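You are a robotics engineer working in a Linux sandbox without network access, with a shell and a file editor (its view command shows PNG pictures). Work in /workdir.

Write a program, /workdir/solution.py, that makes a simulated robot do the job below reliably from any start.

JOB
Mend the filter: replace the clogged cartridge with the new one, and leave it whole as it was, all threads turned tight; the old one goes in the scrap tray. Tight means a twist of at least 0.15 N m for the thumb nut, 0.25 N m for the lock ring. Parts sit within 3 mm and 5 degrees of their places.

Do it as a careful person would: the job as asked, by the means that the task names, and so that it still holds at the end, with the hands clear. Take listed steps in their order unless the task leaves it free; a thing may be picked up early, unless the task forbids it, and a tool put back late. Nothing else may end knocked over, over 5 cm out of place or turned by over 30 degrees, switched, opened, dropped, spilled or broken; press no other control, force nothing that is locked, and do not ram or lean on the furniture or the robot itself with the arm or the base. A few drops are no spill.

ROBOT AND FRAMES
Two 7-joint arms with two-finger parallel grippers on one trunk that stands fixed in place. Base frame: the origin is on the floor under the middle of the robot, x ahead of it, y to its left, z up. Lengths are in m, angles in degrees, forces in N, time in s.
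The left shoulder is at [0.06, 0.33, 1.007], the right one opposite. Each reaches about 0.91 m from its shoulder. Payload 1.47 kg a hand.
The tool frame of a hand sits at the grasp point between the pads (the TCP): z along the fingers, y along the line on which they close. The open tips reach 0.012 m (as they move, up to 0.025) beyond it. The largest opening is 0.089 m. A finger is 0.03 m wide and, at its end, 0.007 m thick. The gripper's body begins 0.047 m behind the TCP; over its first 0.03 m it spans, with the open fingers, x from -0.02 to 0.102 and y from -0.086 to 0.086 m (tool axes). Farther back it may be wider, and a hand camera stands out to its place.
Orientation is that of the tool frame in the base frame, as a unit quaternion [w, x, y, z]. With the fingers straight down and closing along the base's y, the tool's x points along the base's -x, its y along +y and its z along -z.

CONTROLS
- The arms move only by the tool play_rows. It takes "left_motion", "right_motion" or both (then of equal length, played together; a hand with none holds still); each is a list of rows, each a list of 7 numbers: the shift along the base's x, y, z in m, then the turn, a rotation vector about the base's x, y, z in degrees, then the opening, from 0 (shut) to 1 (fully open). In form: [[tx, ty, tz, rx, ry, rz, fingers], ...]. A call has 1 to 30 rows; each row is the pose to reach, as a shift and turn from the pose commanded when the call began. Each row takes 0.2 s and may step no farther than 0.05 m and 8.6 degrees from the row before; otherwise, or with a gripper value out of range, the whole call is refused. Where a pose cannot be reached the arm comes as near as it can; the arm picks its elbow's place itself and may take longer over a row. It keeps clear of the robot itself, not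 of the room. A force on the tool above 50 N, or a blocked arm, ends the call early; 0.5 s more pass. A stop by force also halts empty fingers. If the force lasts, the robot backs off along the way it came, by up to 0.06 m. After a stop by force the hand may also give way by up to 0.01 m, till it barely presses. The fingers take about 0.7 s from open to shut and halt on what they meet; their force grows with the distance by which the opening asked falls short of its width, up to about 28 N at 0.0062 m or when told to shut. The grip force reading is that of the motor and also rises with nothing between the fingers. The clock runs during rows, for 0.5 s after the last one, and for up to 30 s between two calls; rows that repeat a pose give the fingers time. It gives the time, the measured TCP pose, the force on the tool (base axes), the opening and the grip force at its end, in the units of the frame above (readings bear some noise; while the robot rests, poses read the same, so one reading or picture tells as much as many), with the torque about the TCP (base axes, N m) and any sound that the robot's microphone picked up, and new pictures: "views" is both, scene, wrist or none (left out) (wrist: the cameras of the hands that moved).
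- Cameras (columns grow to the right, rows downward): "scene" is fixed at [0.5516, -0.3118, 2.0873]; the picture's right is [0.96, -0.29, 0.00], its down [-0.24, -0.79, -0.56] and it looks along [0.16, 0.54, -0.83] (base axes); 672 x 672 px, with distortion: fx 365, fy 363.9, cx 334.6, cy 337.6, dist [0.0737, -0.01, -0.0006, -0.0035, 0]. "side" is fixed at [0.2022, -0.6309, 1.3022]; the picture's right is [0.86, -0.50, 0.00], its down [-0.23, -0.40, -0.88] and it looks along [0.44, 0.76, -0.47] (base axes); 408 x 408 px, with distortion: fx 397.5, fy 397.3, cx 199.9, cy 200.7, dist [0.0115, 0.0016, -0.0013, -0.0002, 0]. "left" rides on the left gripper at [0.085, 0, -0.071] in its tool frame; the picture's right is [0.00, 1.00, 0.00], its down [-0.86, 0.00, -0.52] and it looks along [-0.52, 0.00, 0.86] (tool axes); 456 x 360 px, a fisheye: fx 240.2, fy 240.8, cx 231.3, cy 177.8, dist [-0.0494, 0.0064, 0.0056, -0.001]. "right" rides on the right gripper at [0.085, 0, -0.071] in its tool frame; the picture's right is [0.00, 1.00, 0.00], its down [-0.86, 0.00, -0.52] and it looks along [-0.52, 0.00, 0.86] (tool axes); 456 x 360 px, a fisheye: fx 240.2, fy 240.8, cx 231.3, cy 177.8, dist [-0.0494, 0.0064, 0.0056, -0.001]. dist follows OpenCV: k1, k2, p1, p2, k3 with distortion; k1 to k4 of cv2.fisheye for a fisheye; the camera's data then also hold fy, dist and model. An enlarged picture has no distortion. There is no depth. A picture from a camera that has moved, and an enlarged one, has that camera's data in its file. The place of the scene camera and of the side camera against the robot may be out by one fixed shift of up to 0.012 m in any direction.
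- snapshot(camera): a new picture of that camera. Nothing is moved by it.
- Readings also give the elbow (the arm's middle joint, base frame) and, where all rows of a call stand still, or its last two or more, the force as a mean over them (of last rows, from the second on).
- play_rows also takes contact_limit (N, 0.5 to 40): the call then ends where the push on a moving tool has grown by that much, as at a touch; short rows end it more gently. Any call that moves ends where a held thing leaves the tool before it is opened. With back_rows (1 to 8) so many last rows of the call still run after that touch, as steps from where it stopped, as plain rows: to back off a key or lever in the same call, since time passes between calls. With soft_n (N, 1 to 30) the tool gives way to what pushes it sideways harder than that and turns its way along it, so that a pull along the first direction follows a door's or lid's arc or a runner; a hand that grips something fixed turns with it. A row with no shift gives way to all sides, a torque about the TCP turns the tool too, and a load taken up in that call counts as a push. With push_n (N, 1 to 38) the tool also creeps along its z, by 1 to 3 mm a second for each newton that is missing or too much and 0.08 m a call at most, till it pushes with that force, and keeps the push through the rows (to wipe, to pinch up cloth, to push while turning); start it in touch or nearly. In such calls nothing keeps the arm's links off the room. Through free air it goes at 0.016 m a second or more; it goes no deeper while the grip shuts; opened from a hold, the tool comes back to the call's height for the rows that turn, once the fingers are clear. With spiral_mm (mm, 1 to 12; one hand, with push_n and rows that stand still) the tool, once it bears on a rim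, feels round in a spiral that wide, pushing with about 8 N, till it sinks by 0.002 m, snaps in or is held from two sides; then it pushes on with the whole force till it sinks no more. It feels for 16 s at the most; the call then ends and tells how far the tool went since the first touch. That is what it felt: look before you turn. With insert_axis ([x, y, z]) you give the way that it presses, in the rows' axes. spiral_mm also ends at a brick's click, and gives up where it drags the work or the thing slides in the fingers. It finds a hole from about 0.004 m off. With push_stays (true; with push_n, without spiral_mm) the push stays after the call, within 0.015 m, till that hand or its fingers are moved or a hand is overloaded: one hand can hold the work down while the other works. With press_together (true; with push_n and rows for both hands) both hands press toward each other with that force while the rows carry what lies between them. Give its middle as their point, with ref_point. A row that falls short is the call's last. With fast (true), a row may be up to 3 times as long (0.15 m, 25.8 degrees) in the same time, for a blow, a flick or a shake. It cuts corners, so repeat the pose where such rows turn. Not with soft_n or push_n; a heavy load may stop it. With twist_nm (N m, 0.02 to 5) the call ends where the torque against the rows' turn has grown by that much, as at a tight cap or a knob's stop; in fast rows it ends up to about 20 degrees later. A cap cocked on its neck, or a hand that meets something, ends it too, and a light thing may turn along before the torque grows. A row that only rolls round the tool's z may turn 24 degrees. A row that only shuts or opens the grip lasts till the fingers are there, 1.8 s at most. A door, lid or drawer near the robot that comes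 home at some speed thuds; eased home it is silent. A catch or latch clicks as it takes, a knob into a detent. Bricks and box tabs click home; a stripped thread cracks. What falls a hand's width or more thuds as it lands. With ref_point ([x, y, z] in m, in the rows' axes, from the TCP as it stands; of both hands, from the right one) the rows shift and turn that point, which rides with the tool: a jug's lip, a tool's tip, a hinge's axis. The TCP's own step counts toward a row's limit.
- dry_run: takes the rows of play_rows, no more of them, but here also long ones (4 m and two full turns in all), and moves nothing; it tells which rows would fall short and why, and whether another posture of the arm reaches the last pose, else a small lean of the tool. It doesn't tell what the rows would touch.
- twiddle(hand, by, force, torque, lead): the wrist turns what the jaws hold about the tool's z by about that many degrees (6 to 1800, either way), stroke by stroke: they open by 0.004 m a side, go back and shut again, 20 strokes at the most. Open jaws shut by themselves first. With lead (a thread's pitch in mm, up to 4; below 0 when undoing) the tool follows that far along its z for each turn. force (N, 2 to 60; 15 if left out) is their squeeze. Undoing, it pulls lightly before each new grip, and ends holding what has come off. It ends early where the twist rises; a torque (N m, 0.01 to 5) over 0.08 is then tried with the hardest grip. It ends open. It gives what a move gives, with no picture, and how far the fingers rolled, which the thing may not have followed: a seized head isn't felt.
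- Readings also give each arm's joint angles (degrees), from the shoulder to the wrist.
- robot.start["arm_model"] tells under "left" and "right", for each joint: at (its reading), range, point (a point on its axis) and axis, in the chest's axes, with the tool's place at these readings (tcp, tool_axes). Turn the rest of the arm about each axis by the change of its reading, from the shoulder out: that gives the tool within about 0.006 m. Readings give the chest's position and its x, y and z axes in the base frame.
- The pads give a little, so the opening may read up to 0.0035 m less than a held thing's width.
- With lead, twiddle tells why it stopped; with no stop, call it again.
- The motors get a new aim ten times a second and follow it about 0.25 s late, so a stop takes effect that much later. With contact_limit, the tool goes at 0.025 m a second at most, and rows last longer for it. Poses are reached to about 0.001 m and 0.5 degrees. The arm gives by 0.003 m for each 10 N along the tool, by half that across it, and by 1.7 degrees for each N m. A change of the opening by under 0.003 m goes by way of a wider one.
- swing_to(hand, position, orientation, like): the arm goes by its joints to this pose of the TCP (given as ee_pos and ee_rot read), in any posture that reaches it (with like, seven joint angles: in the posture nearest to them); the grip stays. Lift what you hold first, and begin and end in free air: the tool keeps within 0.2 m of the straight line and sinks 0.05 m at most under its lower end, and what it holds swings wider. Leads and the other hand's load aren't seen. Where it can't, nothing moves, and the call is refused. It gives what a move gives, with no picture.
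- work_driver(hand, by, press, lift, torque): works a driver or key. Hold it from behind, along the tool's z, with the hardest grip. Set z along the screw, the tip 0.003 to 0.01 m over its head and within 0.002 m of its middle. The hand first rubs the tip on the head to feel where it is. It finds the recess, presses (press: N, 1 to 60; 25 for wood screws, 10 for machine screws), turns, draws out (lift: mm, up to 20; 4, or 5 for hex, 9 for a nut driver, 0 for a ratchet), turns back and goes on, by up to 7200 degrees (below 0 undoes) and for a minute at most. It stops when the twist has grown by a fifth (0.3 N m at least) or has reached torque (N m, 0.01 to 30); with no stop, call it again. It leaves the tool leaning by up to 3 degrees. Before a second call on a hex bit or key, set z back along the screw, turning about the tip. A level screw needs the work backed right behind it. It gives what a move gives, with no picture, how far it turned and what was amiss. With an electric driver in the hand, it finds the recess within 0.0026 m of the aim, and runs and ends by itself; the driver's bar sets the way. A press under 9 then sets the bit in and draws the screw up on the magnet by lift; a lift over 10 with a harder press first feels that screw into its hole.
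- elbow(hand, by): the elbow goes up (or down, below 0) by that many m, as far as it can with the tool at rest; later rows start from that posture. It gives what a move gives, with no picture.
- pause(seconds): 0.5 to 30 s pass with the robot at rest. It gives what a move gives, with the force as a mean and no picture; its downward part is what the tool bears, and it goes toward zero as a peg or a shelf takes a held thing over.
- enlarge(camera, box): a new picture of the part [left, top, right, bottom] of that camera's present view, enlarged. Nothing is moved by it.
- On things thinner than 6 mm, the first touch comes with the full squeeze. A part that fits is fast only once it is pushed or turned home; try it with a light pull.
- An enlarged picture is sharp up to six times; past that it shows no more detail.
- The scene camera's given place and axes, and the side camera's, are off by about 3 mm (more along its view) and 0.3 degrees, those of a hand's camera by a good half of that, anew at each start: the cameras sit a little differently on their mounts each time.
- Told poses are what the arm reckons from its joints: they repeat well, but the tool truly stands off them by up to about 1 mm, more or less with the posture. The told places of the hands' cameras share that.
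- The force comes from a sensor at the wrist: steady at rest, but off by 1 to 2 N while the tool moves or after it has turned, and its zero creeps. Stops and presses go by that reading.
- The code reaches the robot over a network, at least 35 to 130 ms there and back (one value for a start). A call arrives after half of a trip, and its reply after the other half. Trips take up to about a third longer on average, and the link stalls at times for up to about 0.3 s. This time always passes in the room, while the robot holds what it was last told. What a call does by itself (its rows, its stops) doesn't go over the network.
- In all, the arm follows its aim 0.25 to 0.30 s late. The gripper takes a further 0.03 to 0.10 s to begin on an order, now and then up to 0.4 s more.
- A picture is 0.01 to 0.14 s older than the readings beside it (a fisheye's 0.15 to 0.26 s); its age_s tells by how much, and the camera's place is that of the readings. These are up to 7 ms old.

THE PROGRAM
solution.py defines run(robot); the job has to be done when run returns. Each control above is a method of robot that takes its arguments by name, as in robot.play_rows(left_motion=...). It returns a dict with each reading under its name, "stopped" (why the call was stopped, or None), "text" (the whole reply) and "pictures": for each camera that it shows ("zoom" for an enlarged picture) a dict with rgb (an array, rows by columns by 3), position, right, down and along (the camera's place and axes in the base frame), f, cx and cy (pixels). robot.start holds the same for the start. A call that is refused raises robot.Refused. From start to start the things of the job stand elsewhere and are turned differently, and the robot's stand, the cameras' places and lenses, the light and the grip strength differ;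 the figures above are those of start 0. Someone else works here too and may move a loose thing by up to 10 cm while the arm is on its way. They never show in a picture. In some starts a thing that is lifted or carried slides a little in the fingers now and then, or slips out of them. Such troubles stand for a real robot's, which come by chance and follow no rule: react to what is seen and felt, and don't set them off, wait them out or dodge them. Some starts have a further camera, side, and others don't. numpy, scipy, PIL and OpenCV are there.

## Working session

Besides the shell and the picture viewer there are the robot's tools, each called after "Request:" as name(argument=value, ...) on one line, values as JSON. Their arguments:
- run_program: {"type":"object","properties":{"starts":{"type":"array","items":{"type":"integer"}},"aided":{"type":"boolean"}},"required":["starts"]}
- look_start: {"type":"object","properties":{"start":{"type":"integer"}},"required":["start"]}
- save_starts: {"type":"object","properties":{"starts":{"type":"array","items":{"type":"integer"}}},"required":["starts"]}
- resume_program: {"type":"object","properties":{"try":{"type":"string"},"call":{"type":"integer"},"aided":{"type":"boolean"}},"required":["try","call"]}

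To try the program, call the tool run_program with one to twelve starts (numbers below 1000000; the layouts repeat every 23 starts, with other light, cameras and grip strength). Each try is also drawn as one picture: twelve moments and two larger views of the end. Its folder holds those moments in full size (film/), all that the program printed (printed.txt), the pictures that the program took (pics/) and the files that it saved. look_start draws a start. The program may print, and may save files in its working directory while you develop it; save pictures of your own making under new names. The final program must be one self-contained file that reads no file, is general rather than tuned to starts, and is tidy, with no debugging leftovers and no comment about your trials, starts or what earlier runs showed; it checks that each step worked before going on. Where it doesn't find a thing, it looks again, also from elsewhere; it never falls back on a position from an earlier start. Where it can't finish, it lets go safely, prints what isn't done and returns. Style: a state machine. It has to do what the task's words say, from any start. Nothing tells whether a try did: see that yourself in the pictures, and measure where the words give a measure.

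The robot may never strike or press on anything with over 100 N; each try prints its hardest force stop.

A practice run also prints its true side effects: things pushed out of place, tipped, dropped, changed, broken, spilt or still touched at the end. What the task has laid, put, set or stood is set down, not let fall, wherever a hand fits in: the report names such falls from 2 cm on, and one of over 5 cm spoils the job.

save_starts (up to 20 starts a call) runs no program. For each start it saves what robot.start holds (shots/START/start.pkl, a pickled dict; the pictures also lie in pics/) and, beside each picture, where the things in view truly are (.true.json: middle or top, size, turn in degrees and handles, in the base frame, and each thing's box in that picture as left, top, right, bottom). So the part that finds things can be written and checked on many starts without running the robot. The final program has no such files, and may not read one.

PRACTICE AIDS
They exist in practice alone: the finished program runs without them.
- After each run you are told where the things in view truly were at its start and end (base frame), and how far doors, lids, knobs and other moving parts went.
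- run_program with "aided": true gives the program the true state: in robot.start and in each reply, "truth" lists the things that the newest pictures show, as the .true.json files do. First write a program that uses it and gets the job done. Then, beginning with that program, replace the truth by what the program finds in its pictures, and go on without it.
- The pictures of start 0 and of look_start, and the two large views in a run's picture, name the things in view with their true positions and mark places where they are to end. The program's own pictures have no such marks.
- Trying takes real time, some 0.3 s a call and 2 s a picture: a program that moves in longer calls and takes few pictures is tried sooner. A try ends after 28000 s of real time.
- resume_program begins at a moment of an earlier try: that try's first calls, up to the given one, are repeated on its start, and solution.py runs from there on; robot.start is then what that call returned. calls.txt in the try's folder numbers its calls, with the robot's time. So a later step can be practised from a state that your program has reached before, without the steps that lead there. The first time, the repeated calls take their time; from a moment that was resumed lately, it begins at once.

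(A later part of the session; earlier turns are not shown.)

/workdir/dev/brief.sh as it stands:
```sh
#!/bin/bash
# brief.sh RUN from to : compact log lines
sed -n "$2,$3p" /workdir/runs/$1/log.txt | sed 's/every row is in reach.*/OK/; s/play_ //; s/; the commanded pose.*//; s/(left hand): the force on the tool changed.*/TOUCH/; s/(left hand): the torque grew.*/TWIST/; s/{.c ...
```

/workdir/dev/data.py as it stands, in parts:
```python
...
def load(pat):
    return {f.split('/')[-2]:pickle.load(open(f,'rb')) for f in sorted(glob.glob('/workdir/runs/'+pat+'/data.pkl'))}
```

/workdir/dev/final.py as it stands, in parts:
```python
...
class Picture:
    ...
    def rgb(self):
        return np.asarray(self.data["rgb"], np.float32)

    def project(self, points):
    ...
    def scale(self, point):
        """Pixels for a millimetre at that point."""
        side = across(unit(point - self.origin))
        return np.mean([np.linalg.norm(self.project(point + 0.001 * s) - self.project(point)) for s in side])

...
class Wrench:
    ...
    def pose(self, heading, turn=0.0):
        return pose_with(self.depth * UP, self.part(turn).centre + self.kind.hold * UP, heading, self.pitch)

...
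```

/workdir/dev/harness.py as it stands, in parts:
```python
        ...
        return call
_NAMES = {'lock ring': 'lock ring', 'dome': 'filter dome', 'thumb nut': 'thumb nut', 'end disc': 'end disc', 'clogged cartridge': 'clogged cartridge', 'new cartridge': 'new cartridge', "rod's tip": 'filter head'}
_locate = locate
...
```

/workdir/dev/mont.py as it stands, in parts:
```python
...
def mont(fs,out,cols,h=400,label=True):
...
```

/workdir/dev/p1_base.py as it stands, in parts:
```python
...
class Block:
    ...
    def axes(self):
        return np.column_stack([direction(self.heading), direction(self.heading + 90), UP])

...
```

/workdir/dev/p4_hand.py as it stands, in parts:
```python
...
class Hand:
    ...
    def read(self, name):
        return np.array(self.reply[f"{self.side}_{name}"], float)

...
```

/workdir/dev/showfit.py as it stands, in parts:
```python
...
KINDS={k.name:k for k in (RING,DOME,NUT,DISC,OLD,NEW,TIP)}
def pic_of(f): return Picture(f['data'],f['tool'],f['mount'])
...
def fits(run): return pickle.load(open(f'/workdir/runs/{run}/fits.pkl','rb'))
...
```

```bash
cd /workdir && W=190 dev/brief.sh 018_start57 228 300 | grep -v "dry_r\|enlar\|snaps"
```

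```text
===== scrap_old t 394.0 call 191
192 set_opening<pick<scrap_old t=395.1 p=[0.6203,0.3801,0.8305] h=50.1 a=90.0 F=[-0.1,0.0,-0.1] Tz=0.01 w=0.054
193 move<pick<scrap_old t=399.3 p=[0.6614,0.2262,0.9621] h=-9.7 a=50.2 F=[0.1,0.1,-0.2] Tz=-0.05 w=0.054
      FIT#25 rod's tip c=[0.674  0.2243 0.9097] tilt=0 hd=0 score=0.90 moved=0.3 true=[0.673,0.224,0.829] tilt 0 err=[ 1.   0.3 80.7] 0.1s
195 feel<take<pick<scrap_old t=403.8 p=[0.6631,0.2261,0.8728] h=-9.8 a=49.8 F=[-0.1,0.1,0.2] Tz=0.0 w=0.054
196 set_opening<shut_on<take<pick t=405.5 p=[0.6631,0.2263,0.8728] h=-9.8 a=49.8 F=[0.0,-0.1,0.2] Tz=0.02 w=0.0333
197 feel<lift<scrap_old t=407.1 p=[0.6629,0.2264,0.8875] h=-9.8 a=49.8 F=[-0.1,0.0,-0.7] Tz=0.0 w=0.0333
198 move<lift<scrap_old t=409.3 p=[0.6627,0.2259,0.9959] h=-9.8 a=49.8 F=[0.0,0.3,-0.7] Tz=-0.04 w=0.0327
199 move<scrap<scrap_old t=414.4 p=[0.5531,-0.0309,0.9959] h=-36.0 a=50.0 F=[0.2,0.2,-0.5] Tz=-0.03 w=0.0327
202 move<set_down<scrap<scrap_old t=419.9 p=[0.6582,-0.1135,0.8389] h=-36.5 a=50.0 F=[-0.1,0.3,-0.4] Tz=-0.02 w=0.0327
203 feel<set_down<scrap<scrap_old t=423.1 p=[0.6588,-0.1136,0.8096] h=-36.6 a=49.9 F=[0.1,-0.1,0.3] Tz=-0.02 w=0.0327 stopped in row 13 TOUCH
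204 set_opening<release<set_down<scrap t=424.0 p=[0.6583,-0.113,0.8097] h=-36.6 a=49.9 F=[0.3,0.0,-0.1] Tz=-0.02 w=0.054
205 move<set_down<scrap<scrap_old t=425.4 p=[0.6583,-0.1132,0.8649] h=-36.6 a=49.9 F=[0.2,-0.2,-0.1] Tz=0.0 w=0.054
      FIT#26 clogged cartridge c=[ 0.6685 -0.1201  0.7887] tilt=0 hd=0 score=0.65 moved=1.4 true=[0.667,-0.12,0.789] tilt 0 err=[ 1.5 -0.1 -0.3] 0.2s
===== fit_new t 425.4 call 206
208 move<pick<thread_on<put_on t=429.1 p=[0.7009,0.0324,0.8633] h=-24.9 a=70.0 F=[0.0,0.2,-0.2] Tz=0.01 w=0.054
      FIT#27 new cartridge c=[0.7071 0.0301 0.7847] tilt=0 hd=0 score=0.63 moved=1.4 true=[0.706,0.029,0.785] tilt 0 err=[ 1.1  1.1 -0.3] 0.1s
210 move<pick<thread_on<put_on t=430.2 p=[0.7021,0.0322,0.8632] h=-24.9 a=70.0 F=[-0.1,-0.2,-0.1] Tz=0.03 w=0.054
211 feel<take<pick<thread_on t=433.4 p=[0.7021,0.0328,0.8083] h=-24.9 a=70.0 F=[0.1,0.0,0.1] Tz=-0.01 w=0.054
212 set_opening<shut_on<take<pick t=435.1 p=[0.702,0.0325,0.8085] h=-25.0 a=69.9 F=[0.1,0.2,0.3] Tz=-0.01 w=0.0336
      FIT#28 new cartridge c=[0.7074 0.0303 0.7845] tilt=0 hd=-17 score=0.58 moved=0.3 true=[0.706,0.03,0.785] tilt 0 err=[ 1.4  0.3 -0.5] 0.1s
214 feel<lift<thread_on<put_on t=436.9 p=[0.7018,0.0321,0.8241] h=-25.0 a=69.8 F=[0.0,0.0,-0.4] Tz=0.0 w=0.0336
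      INJECTED DROP ('fit_new','move','lift',1,0.9401564523548851)
218 pause move<lift<thread_on<put_on t=443.7 p=[0.7019,0.0323,0.9986] h=-24.9 a=70.0 F=[-0.1,0.3,-0.4] Tz=-0.01 w=0.0
!!!!! fit_new Setback the new cartridge slipped out
219 set_opening<release<clear_hand<attempt t=445.0 p=[0.7022,0.0326,0.9987] h=-24.9 a=70.1 F=[0.2,0.1,-0.3] Tz=-0.01 w=0.054
220 move<clear_hand<attempt t=446.0 p=[0.7021,0.0326,0.9987] h=-24.9 a=70.1 F=[0.3,0.1,-0.3] Tz=-0.01 w=0.054
===== fit_new t 446.0 call 220
221 move<withdraw<overview<search t=448.4 p=[0.5142,0.1202,1.0297] h=-24.8 a=70.1 F=[-0.1,0.3,-0.8] Tz=-0.01 w=0.054
222 swing swing<overview<search<pick t=449.9 p=[0.5295,0.1802,1.1203] h=0.0 a=59.7 F=[0.1,0.0,-0.4] Tz=-0.02 w=0.0543
      FIT#29 new cartridge c=[ 0.6679 -0.1199  0.7887] tilt=0 hd=0 score=0.70 moved=4.6 true=[0.705,0.031,0.785] tilt 0 err=[ -37.1 -150.9    3.7] 2.6s
226 move<pick<thread_on<put_on t=457.5 p=[0.6633,-0.1165,0.8677] h=-36.3 a=70.2 F=[0.3,0.3,-0.2] Tz=-0.02 w=0.054
      FIT#30 new cartridge c=[ 0.6684 -0.1197  0.7887] tilt=0 hd=0 score=0.68 moved=0.5 true=[0.705,0.031,0.785] tilt 0 err=[ -36.6 -150.7    3.7] 0.1s
228 move<pick<thread_on<put_on t=458.6 p=[0.6632,-0.1166,0.8677] h=-36.3 a=70.2 F=[0.1,0.2,-0.3] Tz=-0.01 w=0.054
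229 feel<take<pick<thread_on t=461.7 p=[0.6636,-0.1164,0.8125] h=-36.3 a=70.2 F=[-0.1,0.0,0.2] Tz=0.0 w=0.054
230 set_opening<shut_on<take<pick t=462.7 p=[0.6637,-0.1164,0.8124] h=-36.3 a=70.2 F=[-0.1,0.3,0.2] Tz=-0.01 w=0.0327
      FIT#31 new cartridge c=[ 0.6687 -0.1198  0.7884] tilt=0 hd=-38 score=0.57 moved=0.3 true=[0.705,0.031,0.785] tilt 0 err=[ -36.3 -150.8    3.4] 0.1s
232 feel<lift<thread_on<put_on t=464.4 p=[0.6635,-0.1163,0.8276] h=-36.3 a=70.2 F=[0.0,-0.2,-0.6] Tz=0.0 w=0.0327
233 move<lift<thread_on<put_on t=467.4 p=[0.6636,-0.1166,0.9986] h=-36.3 a=70.2 F=[0.0,-0.1,-0.2] Tz=0.0 w=0.0324
234 move<thread_on<put_on<fit t=473.4 p=[0.6394,0.2297,0.9986] h=-10.0 a=69.9 F=[0.0,-0.2,-0.4] Tz=0.0 w=0.0324
      FIT#32 rod's tip c=[0.6743 0.2243 0.9097] tilt=0 hd=0 score=0.91 moved=0.3 true=[0.673,0.224,0.829] tilt 0 err=[ 1.3  0.3 80.7] 0.1s
      FIT#33 new cartridge c=[0.6453 0.2285 0.9746] tilt=0 hd=-28 score=0.52 moved=0.4 true=[0.705,0.031,0.785] tilt 0 err=[-59.7 197.5 189.6] 0.1s
236 move<thread_on<put_on<fit t=474.7 p=[0.6683,0.2261,0.9984] h=-10.0 a=69.9 F=[-0.1,-0.1,-0.5] Tz=0.0 w=0.0324
237 feel<thread_on<put_on<fit t=480.1 p=[0.6686,0.2255,0.8878] h=-10.0 a=69.9 F=[0.1,0.1,-0.4] Tz=-0.01 w=0.0324
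238 feel<thread_on<put_on<fit t=482.0 p=[0.6684,0.2256,0.8795] h=-10.0 a=70.0 F=[-0.1,-0.1,-0.6] Tz=0.01 w=0.0324 stopped in row 7 TOUCH
239 move<thread_on<put_on<fit t=484.4 p=[0.6685,0.2251,0.9993] h=-10.0 a=69.9 F=[0.1,0.0,-0.8] Tz=0.0 w=0.0324
241 move<set_down<park<put_on t=490.2 p=[0.7138,0.0818,0.8391] h=-20.7 a=69.9 F=[-0.1,-0.3,-0.5] Tz=0.03 w=0.0324
242 feel<set_down<park<put_on t=493.4 p=[0.7145,0.0818,0.8084] h=-20.7 a=69.9 F=[-0.3,0.0,0.5] Tz=0.0 w=0.0324 stopped in row 13 TOUCH
243 set_opening<release<set_down<park t=494.6 p=[0.7144,0.0818,0.8083] h=-20.7 a=69.9 F=[0.1,0.0,0.0] Tz=-0.01 w=0.0549
244 move<set_down<park<put_on t=495.9 p=[0.7145,0.0818,0.8633] h=-20.7 a=69.9 F=[0.0,0.0,0.1] Tz=-0.01 w=0.0549
      FIT#34 new cartridge c=[0.7203 0.0795 0.7847] tilt=0 hd=0 score=0.71 moved=0.6 true=[0.705,0.031,0.785] tilt 0 err=[15.3 48.5 -0.3] 0.2s
===== fit_new t 495.9 call 245
247 move<pick<thread_on<put_on t=497.3 p=[0.7145,0.0818,0.8634] h=-20.7 a=69.9 F=[0.1,0.1,-0.1] Tz=-0.01 w=0.0549
      FIT#35 new cartridge c=[0.7204 0.0796 0.7847] tilt=0 hd=0 score=0.69 moved=0.2 true=[0.705,0.031,0.785] tilt 0 err=[15.4 48.6 -0.3] 0.1s
249 move<pick<thread_on<put_on t=498.4 p=[0.7145,0.0818,0.8634] h=-20.7 a=69.9 F=[0.1,0.0,-0.2] Tz=-0.01 w=0.0549
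250 feel<take<pick<thread_on t=500.6 p=[0.7149,0.082,0.8352] h=-20.8 a=70.0 F=[0.0,0.4,0.9] Tz=0.0 w=0.0549 stopped in row 8 TOUCH
```

View /workdir/runs/018_start57/film.png

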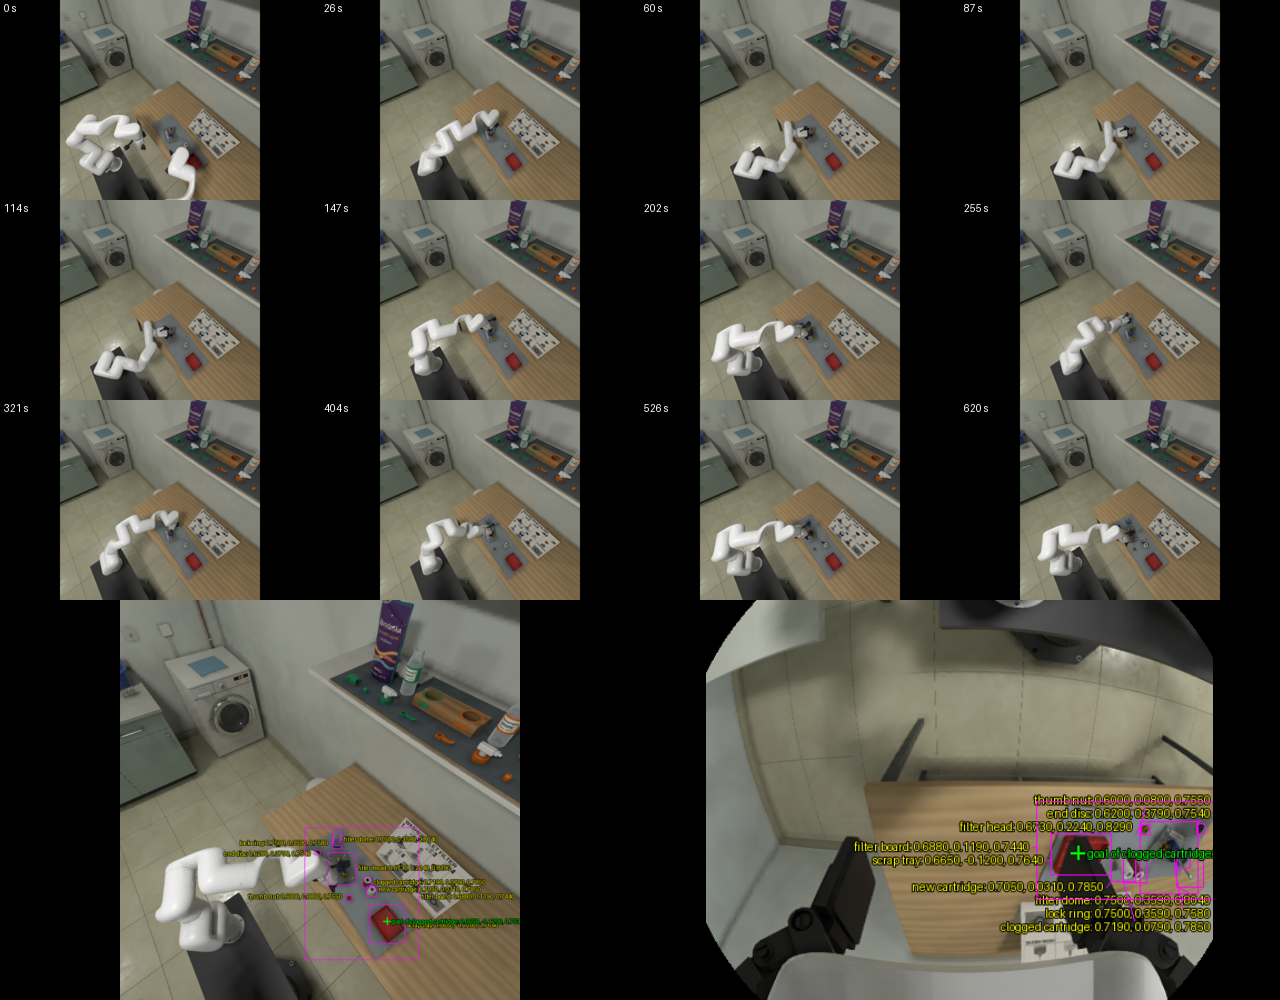

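```bash
cd /workdir && cat > dev/ev.sh <<'EOF'
#!/bin/bash
# ev.sh RUN from count : events only (states, setbacks, fits, takes)
tail -n +$2 /workdir/runs/$1/log.txt | grep -E "=====|!!!!!|INJECTED|FIT#|MISFIT|SNUG|shut_on|feel<take|feel<thread|stopped|fall short|REFUSED" | head -$3 | sed 's/ q=\[[^]]*\]//; s/play_ //; s/; the commanded pose.*//; s/(left hand): the force on the tool changed.*/TOUCH/; s/(left hand): the torque grew.*/TWIST/; s/, /,/g; s/ F=\[[^]]*\] Tz=[-0-9.]*//; s/ err=.*//; s/moved=[0-9.]* //; s/^ *//; s/<[a-z_]*<[a-z_]* t=[0-9.]*//' | cut -c1-150
EOF
chmod +x dev/ev.sh; dev/ev.sh 018_start15 191 22; echo ...; n=$(grep -n "INJECTED DROP ('fit_disc" runs/018_start15/log.txt | cut -d: -f1); dev/ev.sh 018_start15 $n 8; echo; echo "## 19"; n=$(grep -n "INJECTED" runs/018_start19/log.txt | cut -d: -f1); dev/ev.sh 018_start19 $n 22
```

```text
INJECTED DROP ('scrap_old','move','scrap',1,0.25910104471278717)
!!!!! scrap_old Setback the clogged cartridge slipped out
===== scrap_old t 330.0 call 168
FIT#17 clogged cartridge c=[0.6851 0.0873 0.7636] tilt=89 hd=2 score=0.68 true=[0.686,0.089,0.765] tilt 90
FIT#18 clogged cartridge c=[0.686  0.088  0.7647] tilt=91 hd=2 score=0.76 true=[0.686,0.089,0.765] tilt 90
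178 feel<take p=[0.6749,0.0876,0.7899] h=-178.0 a=99.9 w=0.0541
179 set_opening<shut_on p=[0.675,0.0877,0.7903] h=-178.0 a=99.9 w=0.034
!!!!! scrap_old Setback the left arm did not get there
187 feel<set_down p=[0.7565,0.3301,0.7902] h=-109.4 a=100.1 w=0.034 stopped in row 13 TOUCH
FIT#19 clogged cartridge c=[0.7608 0.3401 0.7661] tilt=90 hd=-108 score=0.70 true=[0.76,0.34,0.765] tilt 90
===== scrap_old t 374.2 call 190
FIT#20 clogged cartridge c=[0.7593 0.3392 0.7649] tilt=89 hd=-109 score=0.70 true=[0.76,0.34,0.765] tilt 90
195 feel<take p=[0.7564,0.3292,0.795] h=-108.6 a=100.1 w=0.0547 stopped in row 12 TOUCH
!!!!! scrap_old Setback the fingers missed the clogged cartridge
===== scrap_old t 382.0 call 196
FIT#21 clogged cartridge c=[0.7609 0.3373 0.7663] tilt=90 hd=69 score=0.49 true=[0.76,0.34,0.765] tilt 90
FIT#22 clogged cartridge c=[0.7605 0.3374 0.7662] tilt=91 hd=69 score=0.48 true=[0.76,0.34,0.765] tilt 90
FIT#23 clogged cartridge c=[0.6646 0.0902 0.7664] tilt=93 hd=179 score=0.41 true=[0.76,0.34,0.765] tilt 90
FIT#24 clogged cartridge c=[0.5138 0.224  0.7565] tilt=88 hd=90 score=0.49 true=[0.76,0.34,0.765] tilt 90
FIT#25 clogged cartridge c=[0.6917 0.3425 0.7849] tilt=0 hd=0 score=0.78 true=[0.76,0.34,0.765] tilt 90
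FIT#26 clogged cartridge c=[0.5678 0.4098 0.757 ] tilt=91 hd=8 score=0.20 true=[0.76,0.34,0.765] tilt 90
FIT#27 clogged cartridge c=[0.759  0.3394 0.7645] tilt=91 hd=71 score=0.70 true=[0.76,0.34,0.765] tilt 90
...
INJECTED DROP ('fit_disc','move','thread_on',1,0.5958092078813834)
!!!!! fit_disc Setback the end disc slipped out
===== fit_disc t 515.8 call 263
FIT#41 end disc c=[0.6828 0.291  0.7539] tilt=0 hd=0 score=0.59 true=[0.684,0.292,0.754] tilt 0
FIT#42 end disc c=[0.6832 0.2911 0.7539] tilt=0 hd=0 score=0.61 true=[0.684,0.292,0.754] tilt 0
FIT#43 end disc c=[0.6901 0.2866 0.7659] tilt=0 hd=0 score=0.49 true=[0.684,0.292,0.754] tilt 0
272 feel<take p=[0.6829,0.2908,0.7876] h=-33.5 a=89.9 w=0.0493
273 set_opening<shut_on p=[0.6834,0.2913,0.7881] h=-33.6 a=90.3 w=0.0

## 19
INJECTED DROP ('park_disc','move','set_down',1,0.3937490130567639)
!!!!! park_disc Setback the end disc slipped out
===== park_disc t 315.4 call 155
FIT#15 end disc c=[0.4837 0.0621 0.7567] tilt=100 hd=108 score=0.71 true=[0.779,0.144,0.765] tilt 90
FIT#16 end disc c=[0.4716 0.0621 0.7568] tilt=99 hd=104 score=0.26 true=[0.779,0.144,0.765] tilt 90
FIT#17 end disc c=[0.6567 0.3035 0.7654] tilt=89 hd=145 score=0.51 true=[0.779,0.144,0.765] tilt 90
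FIT#18 end disc c=[0.5179 0.3013 0.7566] tilt=95 hd=3 score=0.85 true=[0.779,0.144,0.765] tilt 90
FIT#19 end disc c=[0.4857 0.0655 0.7568] tilt=97 hd=104 score=0.49 true=[0.779,0.144,0.765] tilt 90
FIT#20 end disc c=[0.777  0.1457 0.7653] tilt=89 hd=56 score=0.80 true=[0.779,0.144,0.765] tilt 90
FIT#21 end disc c=[0.7783 0.1443 0.764 ] tilt=90 hd=56 score=0.83 true=[0.779,0.144,0.765] tilt 90
174 feel<take p=[0.7786,0.1448,0.7829] h=56.0 a=50.0 w=0.0491
175 set_opening<shut_on p=[0.7787,0.1446,0.783] h=56.0 a=50.0 w=0.0336
180 feel<set_down p=[0.7404,0.1,0.7827] h=51.4 a=49.8 w=0.0336 stopped in row 13 TOUCH
FIT#22 end disc c=[0.7395 0.1003 0.7641] tilt=90 hd=52 score=0.84 true=[0.74,0.1,0.765] tilt 90
===== park_disc t 358.6 call 183
184 dry_r reaches<choose<pick<take_off left hand would fall short: row 5,6,7,8 (row 5: the arm is stretched; short by 0.001 m and 5.0 degrees; another
185 dry_r reaches<choose<pick<take_off left hand would fall short: row 5,6,7,8,9 (row 5: the arm is stretched; short by 0.001 m and 19.0 degrees; anot
FIT#23 end disc c=[0.7395 0.1005 0.7641] tilt=90 hd=52 score=0.82 true=[0.74,0.1,0.765] tilt 90
190 feel<take p=[0.7396,0.101,0.7826] h=51.4 a=49.8 w=0.0496
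191 set_opening<shut_on p=[0.7395,0.1009,0.7826] h=51.3 a=49.6 w=0.0336
196 feel<set_down p=[0.7401,0.1,0.7821] h=51.3 a=50.1 w=0.0336 stopped in row 13 TOUCH
FIT#24 end disc c=[0.7389 0.1002 0.7641] tilt=90 hd=52 score=0.84 true=[0.74,0.1,0.765] tilt 90
```

```bash
cd /workdir && echo "## 18"; n=$(grep -n "INJECTED DROP ('fit_disc" runs/018_start18/log.txt | cut -d: -f1); dev/ev.sh 018_start18 $n 12; echo "## 20";  n=$(grep -n "INJECTED DROP ('fit_nut" runs/018_start20/log.txt | cut -d: -f1); dev/ev.sh 018_start20 $n 12; echo "## 55";  n=$(grep -n "INJECTED DROP ('fit_nut" runs/018_start55/log.txt | cut -d: -f1); dev/ev.sh 018_start55 $n 200 | grep -v "shut_on<regrip" | head -34
```

```text
## 18
INJECTED DROP ('fit_disc','move','thread_on',1,0.7765265203614944)
!!!!! fit_disc Setback the end disc slipped out
===== fit_disc t 475.7 call 232
FIT#32 rod's tip c=[0.7051 0.1052 0.9096] tilt=0 hd=0 score=0.95 true=[0.705,0.106,0.829] tilt 0
235 feel<take p=[0.7054,0.1048,0.9145] h=-19.3 a=90.1 w=0.0495
236 set_opening<shut_on p=[0.7059,0.1056,0.9144] h=-19.2 a=90.1 w=0.0082
!!!!! fit_disc Setback the fingers missed the end disc
===== fit_disc t 484.1 call 238
FIT#33 end disc c=[0.6955 0.2448 0.7653] tilt=90 hd=119 score=0.47 true=[0.525,0.129,0.745] tilt 180
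FIT#34 end disc c=[0.4859 0.3034 0.7564] tilt=87 hd=73 score=0.43 true=[0.525,0.129,0.745] tilt 180
FIT#35 end disc c=[0.5018 0.0587 0.7563] tilt=97 hd=-0 score=0.61 true=[0.525,0.129,0.745] tilt 180
FIT#36 end disc c=[0.489  0.066  0.7567] tilt=102 hd=1 score=0.21 true=[0.525,0.129,0.745] tilt 180
## 20
INJECTED DROP ('fit_nut','move','thread_on',1,0.6494390558540097)
!!!!! fit_nut Setback the thumb nut slipped out
===== fit_nut t 493.7 call 250
FIT#33 rod's tip c=[0.7034 0.1847 0.9096] tilt=0 hd=0 score=0.96 true=[0.703,0.184,0.829] tilt 0
253 feel<take p=[0.703,0.1846,0.9323] h=-12.6 a=90.0 w=0.04
254 set_opening<shut_on p=[0.7031,0.1843,0.9339] h=-12.6 a=89.9 w=0.0
!!!!! fit_nut Setback the fingers missed the thumb nut
===== fit_nut t 501.5 call 256
FIT#34 thumb nut c=[0.6729 0.2359 0.7666] tilt=0 hd=0 score=0.76 true=[0.673,0.234,0.767] tilt 0
!!!!! fit_nut Setback the thumb nut cannot be reached
===== fit_nut t 507.8 call 261
FIT#35 thumb nut c=[0.6729 0.2359 0.7666] tilt=0 hd=0 score=0.76 true=[0.673,0.234,0.767] tilt 0
## 55
INJECTED DROP ('fit_nut','move','thread_on',1,0.6685845106497434)
!!!!! fit_nut Setback the thumb nut slipped out
===== fit_nut t 486.4 call 263
FIT#33 thumb nut c=[0.5479 0.3088 0.7549] tilt=0 hd=0 score=0.64 true=[0.546,0.309,0.755] tilt 180
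FIT#34 thumb nut c=[0.5427 0.3074 0.7459] tilt=0 hd=0 score=0.54 true=[0.546,0.309,0.755] tilt 180
FIT#35 thumb nut c=[0.5471 0.3082 0.7549] tilt=0 hd=0 score=0.76 true=[0.546,0.309,0.755] tilt 180
272 feel<take p=[0.547,0.3081,0.7768] h=-2.4 a=90.1 w=0.04
273 set_opening<shut_on p=[0.547,0.3082,0.777] h=-2.4 a=90.1 w=0.0249
FIT#36 thumb nut c=[0.5475 0.3073 0.7555] tilt=0 hd=0 score=0.69 true=[0.546,0.308,0.755] tilt 180
FIT#37 rod's tip c=[0.7078 0.2466 0.9099] tilt=0 hd=0 score=0.75 true=[0.707,0.248,0.829] tilt 0
FIT#38 thumb nut c=[0.684  0.2496 0.9449] tilt=0 hd=0 score=0.70 true=[0.683,0.251,0.944] tilt 179
280 feel<thread_on p=[0.7075,0.2471,0.9447] h=-7.5 a=89.8 w=0.0249
281 feel<thread_on p=[0.7074,0.2473,0.9287] h=-7.5 a=89.8 w=0.0249
===== tighten_nut t 513.9 call 281
287 set_opening<shut_on p=[0.708,0.2468,0.9324] h=127.6 a=90.3 w=0.0249
291 set_opening<shut_on p=[0.708,0.2465,0.9318] h=127.6 a=90.1 w=0.0249
295 set_opening<shut_on p=[0.7076,0.2466,0.9308] h=127.7 a=90.3 w=0.0249
299 set_opening<shut_on p=[0.7078,0.2465,0.9298] h=127.5 a=90.2 w=0.0249
303 set_opening<shut_on p=[0.7084,0.2468,0.9293] h=127.8 a=90.3 w=0.0249
307 set_opening<shut_on p=[0.7079,0.2471,0.9278] h=127.5 a=90.2 w=0.0249
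311 set_opening<shut_on p=[0.7079,0.2469,0.9273] h=127.7 a=90.2 w=0.0244
315 set_opening<shut_on p=[0.7083,0.2464,0.9261] h=127.6 a=90.2 w=0.0231
319 set_opening<shut_on p=[0.7082,0.2467,0.9258] h=127.8 a=90.1 w=0.0231
323 set_opening<shut_on p=[0.7082,0.2467,0.9257] h=127.7 a=90.1 w=0.0231
327 set_opening<shut_on p=[0.708,0.2468,0.9257] h=127.8 a=90.3 w=0.0231
331 set_opening<shut_on p=[0.7082,0.247,0.9256] h=127.7 a=90.2 w=0.0231
335 set_opening<shut_on p=[0.7081,0.2469,0.926] h=127.9 a=90.2 w=0.0231
===== fit_nut t 653.3 call 338
FIT#39 rod's tip c=[0.7081 0.2465 0.9099] tilt=0 hd=0 score=0.92 true=[0.707,0.248,0.829] tilt 0
342 feel<take p=[0.7082,0.246,0.9333] h=-7.5 a=90.0 w=0.0405
343 set_opening<shut_on p=[0.7089,0.2454,0.9345] h=-7.2 a=90.0 w=0.0 stopped in row 1 (left hand): the held thing left the tool
!!!!! fit_nut Setback the left arm did not get there
===== fit_nut t 665.3 call 345
FIT#40 rod's tip c=[0.708  0.2465 0.9099] tilt=0 hd=0 score=0.92 true=[0.707,0.248,0.829] tilt 0
```

```bash
cd /workdir && cat dev/showfit.py; W=150 dev/brief.sh 018_start55 $(grep -n "^311 " runs/018_start55/log.txt | cut -d: -f1) $(grep -n "^328 " runs/018_start55/log.txt | cut -d: -f1) | grep swivel.tighten; python3 dev/showfit.py 4 380 018_start55 35 36 38 12 13 
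```

```text
# showfit.py RUN cols h i j k ...   draws fits
import sys,pickle
exec(open('/workdir/dev/final.py').read())
sys.path.insert(0,'/workdir/dev'); from mont import mont
KINDS={k.name:k for k in (RING,DOME,NUT,DISC,OLD,NEW,TIP)}
def pic_of(f): return Picture(f['data'],f['tool'],f['mount'])
def draw(pic,parts,col=(0,255,0),text=''):
    im=pic.rgb[...,::-1].astype(np.uint8).copy()
    for part in parts:
        for u,v in pic.project(outline(part,pic.origin)[0]): cv2.circle(im,(int(u*4+.5),int(v*4+.5)),3,col,-1,shift=2)
    cv2.putText(im,text,(3,14),0,0.45,(0,255,255),1)
    return im
def fits(run): return pickle.load(open(f'/workdir/runs/{run}/fits.pkl','rb'))
if __name__=='__main__':
    ims=[]
    for a in sys.argv[3:]:
        if '_' in a: F=fits(a); run=a; continue
        f=F[int(a)]; p=Part(KINDS[f['guesses'][0][0]],*f['found']); ims.append(draw(pic_of(f),[p],text=f"{run[-5:]}#{a} {p.kind.name} {p.score:.2f}"))
    mont(ims,'/workdir/v/a.jpg',int(sys.argv[1]),int(sys.argv[2]))
312 swivel<tighten<tighten_nut t=581.0 p=[0.7078,0.2466,0.9269] h=-142.4 a=90.3 F=[0.0,0.5,2.1] Tz=0.01 w=0.0231
316 swivel<tighten<tighten_nut t=592.8 p=[0.708,0.2469,0.9261] h=-142.6 a=90.1 F=[-0.2,0.3,-0.1] Tz=0.0 w=0.0231
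320 swivel<tighten<tighten_nut t=604.3 p=[0.7076,0.2467,0.9259] h=-142.4 a=90.1 F=[-0.2,-0.1,0.0] Tz=-0.01 w=0.0231
324 swivel<tighten<tighten_nut t=616.0 p=[0.7081,0.2468,0.9258] h=-142.4 a=89.9 F=[0.3,-0.5,-0.1] Tz=0.0 w=0.0231
328 swivel<tighten<tighten_nut t=627.8 p=[0.7078,0.2469,0.9257] h=-142.4 a=90.0 F=[0.1,0.4,0.4] Tz=0.01 w=0.0231
```

View /workdir/v/a.jpg

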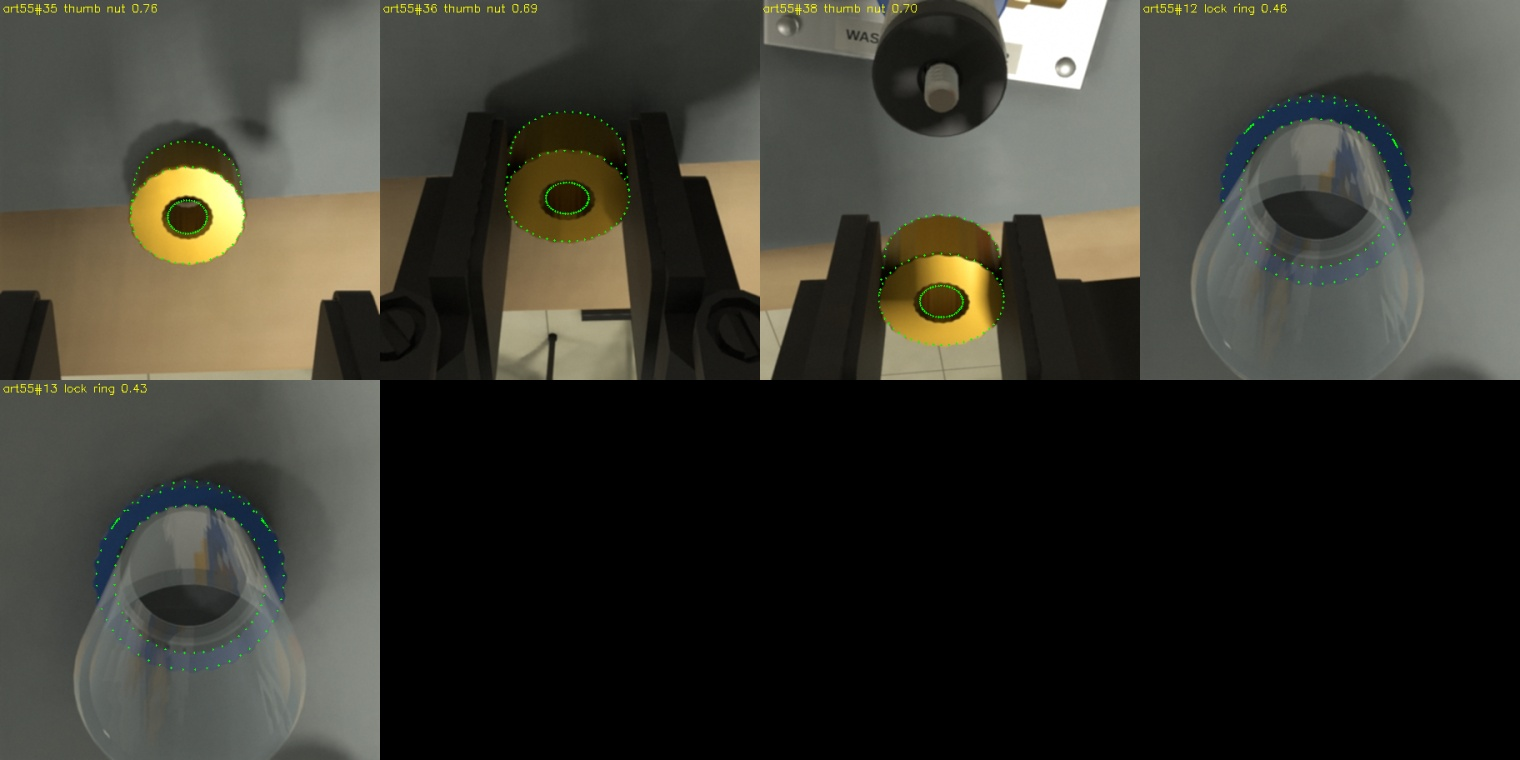

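```bash
cd /workdir && grep -h "FIT#" runs/018_start*/log.txt | awk '{print $0}' >/dev/null; for s in 15 16 17 18 19 20 49 53 55 51 47 57; do grep "FIT#" runs/018_start$s/log.txt | grep -E "\] tilt 1[0-9][0-9]" | awk -v s=$s '{match($0,/err=\[[^]]*\]/); e=substr($0,RSTART+5,RLENGTH-6); split(e,a," "); if (a[1]^2+a[2]^2<36) print s,$1,$2,$3}' | tr '\n' ';'; echo; done; grep "FIT#" runs/018_start53/log.txt | sed -n '15,32p' | cut -c1-110
```

```text
55 FIT#33 thumb nut;55 FIT#34 thumb nut;55 FIT#35 thumb nut;55 FIT#36 thumb nut;55 FIT#38 thumb nut;



      FIT#14 dome c=[0.6799 0.2809 0.7763] tilt=95 hd=65 score=0.64 moved=0.9 true=[0.681, 0.284, 0.775] tilt 
      FIT#15 dome c=[0.6784 0.2773 0.7763] tilt=95 hd=65 score=0.58 moved=3.4 true=[0.681, 0.284, 0.775] tilt 
      FIT#16 lock ring c=[0.671  0.2801 0.7585] tilt=0 hd=0 score=0.48 moved=9.0 true=[0.671, 0.28, 0.758] til
      FIT#17 rod's tip c=[0.682 0.116 0.91 ] tilt=0 hd=0 score=0.97 moved=0.4 true=[0.682, 0.116, 0.829] tilt 
      FIT#18 thumb nut c=[ 0.6198 -0.0008  0.755 ] tilt=0 hd=0 score=0.74 moved=0.8 true=[0.62, 0.0, 0.755] ti
      FIT#19 rod's tip c=[0.6819 0.1156 0.91  ] tilt=0 hd=0 score=0.97 moved=0.3 true=[0.682, 0.116, 0.829] ti
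      FIT#20 end disc c=[0.6005 0.3597 0.754 ] tilt=0 hd=0 score=0.67 moved=0.5 true=[0.6, 0.36, 0.754] tilt 0
      FIT#21 rod's tip c=[0.6821 0.1159 0.91  ] tilt=0 hd=0 score=0.93 moved=0.3 true=[0.682, 0.116, 0.829] ti
      FIT#22 clogged cartridge c=[ 0.7259 -0.1618  0.789 ] tilt=0 hd=0 score=0.68 moved=1.1 true=[0.726, -0.16
      FIT#23 new cartridge c=[0.8208 0.2166 0.776 ] tilt=0 hd=0 score=0.46 moved=3.4 true=[0.824, 0.217, 0.785
      FIT#24 new cartridge c=[0.8236 0.2169 0.785 ] tilt=0 hd=0 score=0.77 moved=2.9 true=[0.824, 0.217, 0.785
      FIT#25 new cartridge c=[0.8235 0.217  0.785 ] tilt=0 hd=-10 score=0.60 moved=0.4 true=[0.824, 0.217, 0.7
      FIT#26 rod's tip c=[0.6819 0.1158 0.91  ] tilt=0 hd=0 score=0.96 moved=0.2 true=[0.682, 0.116, 0.829] ti
      FIT#27 new cartridge c=[0.6548 0.126  0.9748] tilt=0 hd=-4 score=0.57 moved=0.2 true=[0.655, 0.126, 0.97
      FIT#28 end disc c=[0.6002 0.3597 0.754 ] tilt=0 hd=0 score=0.66 moved=0.3 true=[0.6, 0.36, 0.754] tilt 0
      FIT#29 end disc c=[0.5999 0.2957 0.754 ] tilt=0 hd=0 score=0.68 moved=4.1 true=[0.6, 0.295, 0.754] tilt 
      FIT#30 end disc c=[0.5998 0.2956 0.754 ] tilt=0 hd=0 score=0.66 moved=0.2 true=[0.6, 0.295, 0.754] tilt 
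      FIT#31 end disc c=[0.7812 0.3399 0.754 ] tilt=0 hd=0 score=0.66 moved=1.2 true=[0.78, 0.34, 0.754] tilt 
```

```bash
cd /workdir && cat > dev/t7.py <<'EOF'
# raw pictures of parts by truth, grouped by tilt
import sys,glob
sys.argv=sys.argv[:1]+sys.argv[1:]
exec(open('/workdir/dev/showfit.py').read().split("if __name__")[0])
NAMES={'dome':'filter dome'}
def views(name,runs):
    out=[]
    for run in runs:
        try: F=fits(run)
        except Exception: continue
        seen=set()
        for i,f in enumerate(F):
            t=f['truth'].get(NAMES.get(name,name))
            if not t or f['n'] in seen: continue
            p=pic_of(f); c=np.array(t['centre']); px=p.project(c); s=p.scale(c); r=KINDS[name].radius*1000*s*1.3+KINDS[name].length*300*s
            if (px-r>0).all() and (px+r<np.array(p.rgb.shape[1::-1])).all() and ((c-p.origin)@p.axes[2])>0:
                seen.add(f['n']); out.append((run,i,t['tilt'],s,p,px,r,c))
    return out
if __name__=='__main__':
    name=sys.argv[1]; runs=sorted(x.split('/')[-1] for x in glob.glob('/workdir/runs/01[58]_*'))
    V=views(name,runs); ims=[]
    for lo,hi in ((150,181),(0,10)):
        W=[v for v in V if lo<=v[2]<hi and v[7][2]<0.8]; print(lo,len(W))
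        W=sorted(W,key=lambda v:-v[3]); W=W[::max(1,len(W)//6)][:6]
        for run,i,tilt,s,p,px,r,c in W:
            im=p.rgb[int(px[1]-r):int(px[1]+r),int(px[0]-r):int(px[0]+r),::-1]
            im=cv2.resize((255*(im/255)**0.6).astype(np.uint8),(250,250),interpolation=cv2.INTER_CUBIC); cv2.putText(im,f'{run[-4:]}#{i} t{tilt} s{s:.1f}',(3,14),0,0.45,(0,255,255),1); ims.append(im)
        while len(ims)%6: ims.append(np.zeros((250,250,3),np.uint8))
    mont(ims,'/workdir/v/'+sys.argv[2]+'.jpg',6,250)
EOF
python3 dev/t7.py "thumb nut" a; python3 dev/t7.py "end disc" b; python3 -c "
import cv2,numpy as np
a=cv2.imread('v/a.jpg');b=cv2.imread('v/b.jpg');cv2.imwrite('v/a.jpg',np.vstack([a,b]))"; python3 - <<'EOF'
import pickle
F=pickle.load(open('/workdir/runs/018_start55/fits.pkl','rb'))
for t in F[35]['truth'].values(): print(t)
EOF
```

```text
150 3
0 130
150 0
0 113
{'name': 'filter head', 'centre': [0.707, 0.248, 0.829], 'size': [0.16, 0.11, 0.161], 'yaw': -106.0, 'tilt': 0, 'foot_top_z': [0.749, 0.91]}
{'name': 'new cartridge', 'centre': [0.707, 0.248, 0.852], 'size': [0.035, 0.033, 0.072], 'yaw': -171.0, 'tilt': 0, 'foot_top_z': [0.816, 0.888]}
{'name': 'end disc', 'centre': [0.707, 0.248, 0.893], 'size': [0.034, 0.032, 0.01], 'yaw': -115.0, 'tilt': 0, 'foot_top_z': [0.888, 0.898]}
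{'name': 'filter dome', 'centre': [0.698, 0.46, 0.804], 'size': [0.051, 0.05, 0.111], 'yaw': -91.0, 'tilt': 0, 'foot_top_z': [0.749, 0.86]}
{'name': 'thumb nut', 'centre': [0.546, 0.309, 0.755], 'size': [0.025, 0.025, 0.012], 'yaw': -177.0, 'tilt': 180, 'foot_top_z': [0.749, 0.761]}
{'name': 'lock ring', 'centre': [0.699, 0.46, 0.758], 'size': [0.059, 0.059, 0.019], 'yaw': -65.0, 'tilt': 0, 'foot_top_z': [0.749, 0.768]}
{'name': 'clogged cartridge', 'centre': [0.687, 0.035, 0.789], 'size': [0.035, 0.033, 0.072], 'yaw': -125.0, 'tilt': 0, 'foot_top_z': [0.753, 0.825]}
{'name': 'filter scrap', 'top': [0.684, 0.036, 0.753], 'size': [0.124, 0.104], 'yaw': -89.0}
{'name': 'filter board', 'centre': [0.678, 0.276, 0.744], 'size': [0.64, 0.27, 0.009], 'yaw': -89.0, 'tilt': 0, 'foot_top_z': [0.74, 0.749]}
{'name': 'scrap tray', 'centre': [0.684, 0.036, 0.764], 'size': [0.13, 0.11, 0.03], 'yaw': -89.0, 'tilt': 0, 'foot_top_z': [0.749, 0.779]}
{'name': 'filter leaflet', 'centre': [0.956, 0.262, 0.873], 'size': [0.42, 0.193, 0.265], 'yaw': -92.0, 'tilt': 0, 'foot_top_z': [0.74, 1.005]}
```

View /workdir/v/a.jpg

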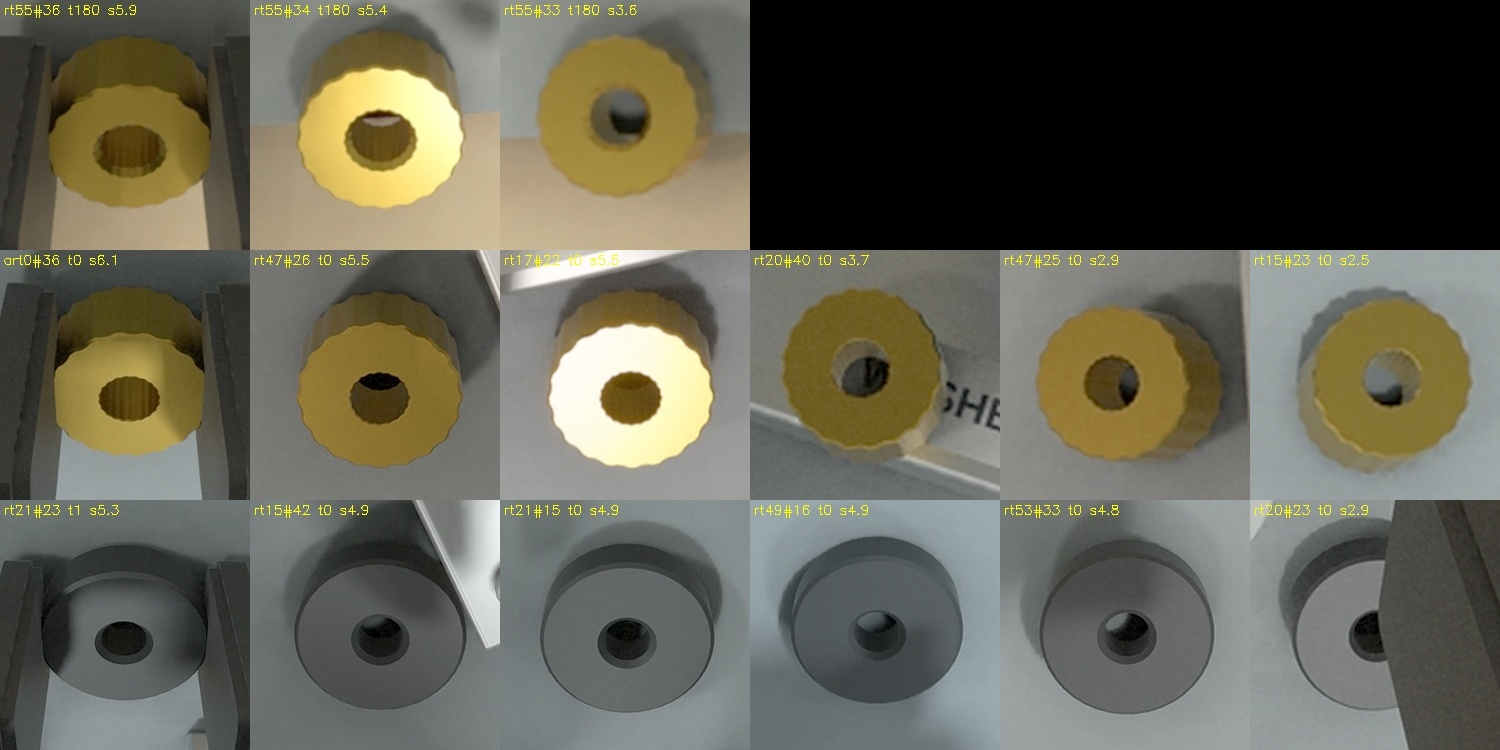

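```bash
cd /workdir && python3 dev/showfit.py 5 300 018_start19 15 17 18 20 018_start18 33 35 018_start15 23 24 26 018_start49 44; n=$(grep -n "INJECTED DROP ('fit_dome" runs/018_start49/log.txt | cut -d: -f1); dev/ev.sh 018_start49 $n 12; echo "## 16"; n=$(grep -n "INJECTED DROP ('scrap" runs/018_start16/log.txt | cut -d: -f1); dev/ev.sh 018_start16 $n 12;  echo "## 51"; n=$(grep -n "INJECTED DROP ('scrap" runs/018_start51/log.txt | cut -d: -f1); dev/ev.sh 018_start51 $n 7
```

```text
INJECTED DROP ('fit_dome','move','thread_on',1,0.8170702605730835)
!!!!! fit_dome Setback the dome slipped out
===== fit_dome t 642.2 call 361
FIT#43 dome c=[0.6776 0.143  0.7838] tilt=93 hd=129 score=0.51 true=[0.239,0.155,0.026] tilt 94
FIT#44 dome c=[0.7234 0.1833 0.7832] tilt=88 hd=130 score=0.47 true=[0.239,0.155,0.026] tilt 94
FIT#45 dome c=[0.6797 0.1467 0.7828] tilt=89 hd=129 score=0.51 true=[0.239,0.155,0.026] tilt 94
!!!!! fit_dome Setback the dome cannot be reached
===== fit_dome t 661.2 call 367
FIT#46 dome c=[0.6808 0.1455 0.7831] tilt=93 hd=129 score=0.59 true=[0.239,0.155,0.026] tilt 94
FIT#47 dome c=[0.6816 0.1464 0.7832] tilt=93 hd=129 score=0.55 true=[0.239,0.155,0.026] tilt 94
!!!!! fit_dome Setback the dome cannot be reached
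===== fit_dome t 673.6 call 372
## 16
INJECTED DROP ('scrap_old','move','scrap',1,0.5150422615901347)
!!!!! scrap_old Setback the clogged cartridge slipped out
===== scrap_old t 339.3 call 166
FIT#17 clogged cartridge c=[0.5726 0.5253 0.7667] tilt=89 hd=1 score=0.44 true=[0.783,0.126,0.016] tilt 90
FIT#18 clogged cartridge c=[0.5053 0.2638 0.7577] tilt=93 hd=1 score=0.66 true=[0.783,0.126,0.016] tilt 90
FIT#19 clogged cartridge c=[0.5113 0.0057 0.7581] tilt=93 hd=1 score=0.60 true=[0.783,0.126,0.016] tilt 90
FIT#20 clogged cartridge c=[0.5069 0.2118 0.7666] tilt=93 hd=1 score=0.66 true=[0.783,0.126,0.016] tilt 90
FIT#21 clogged cartridge c=[0.6119 0.4792 0.7663] tilt=88 hd=115 score=0.64 true=[0.783,0.126,0.016] tilt 90
FIT#22 clogged cartridge c=[0.6016 0.5785 0.7574] tilt=89 hd=1 score=0.33 true=[0.783,0.126,0.016] tilt 90
FIT#23 clogged cartridge c=[0.7767 0.6008 0.7666] tilt=85 hd=92 score=0.25 true=[0.783,0.126,0.016] tilt 90
FIT#24 clogged cartridge c=[0.6069 0.5991 0.7572] tilt=88 hd=90 score=0.24 true=[0.783,0.126,0.016] tilt 90
FIT#25 clogged cartridge c=[0.7538 0.6029 0.758 ] tilt=87 hd=89 score=0.26 true=[0.783,0.126,0.016] tilt 90
## 51
INJECTED DROP ('scrap_old','move','set_down',1,0.5473119036038224)
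!!!!! scrap_old Setback the clogged cartridge slipped out
===== scrap_old t 331.9 call 163
FIT#17 clogged cartridge c=[ 0.7025 -0.1983  0.7573] tilt=91 hd=92 score=0.42 true=[0.7,-0.19,0.762] tilt 99
FIT#18 clogged cartridge c=[0.5666 0.4341 0.7665] tilt=91 hd=7 score=0.50 true=[0.7,-0.19,0.762] tilt 99
FIT#19 clogged cartridge c=[ 0.7026 -0.1962  0.7572] tilt=88 hd=93 score=0.48 true=[0.7,-0.19,0.762] tilt 99
FIT#20 clogged cartridge c=[0.5597 0.2844 0.7657] tilt=89 hd=33 score=0.33 true=[0.7,-0.19,0.762] tilt 99
```

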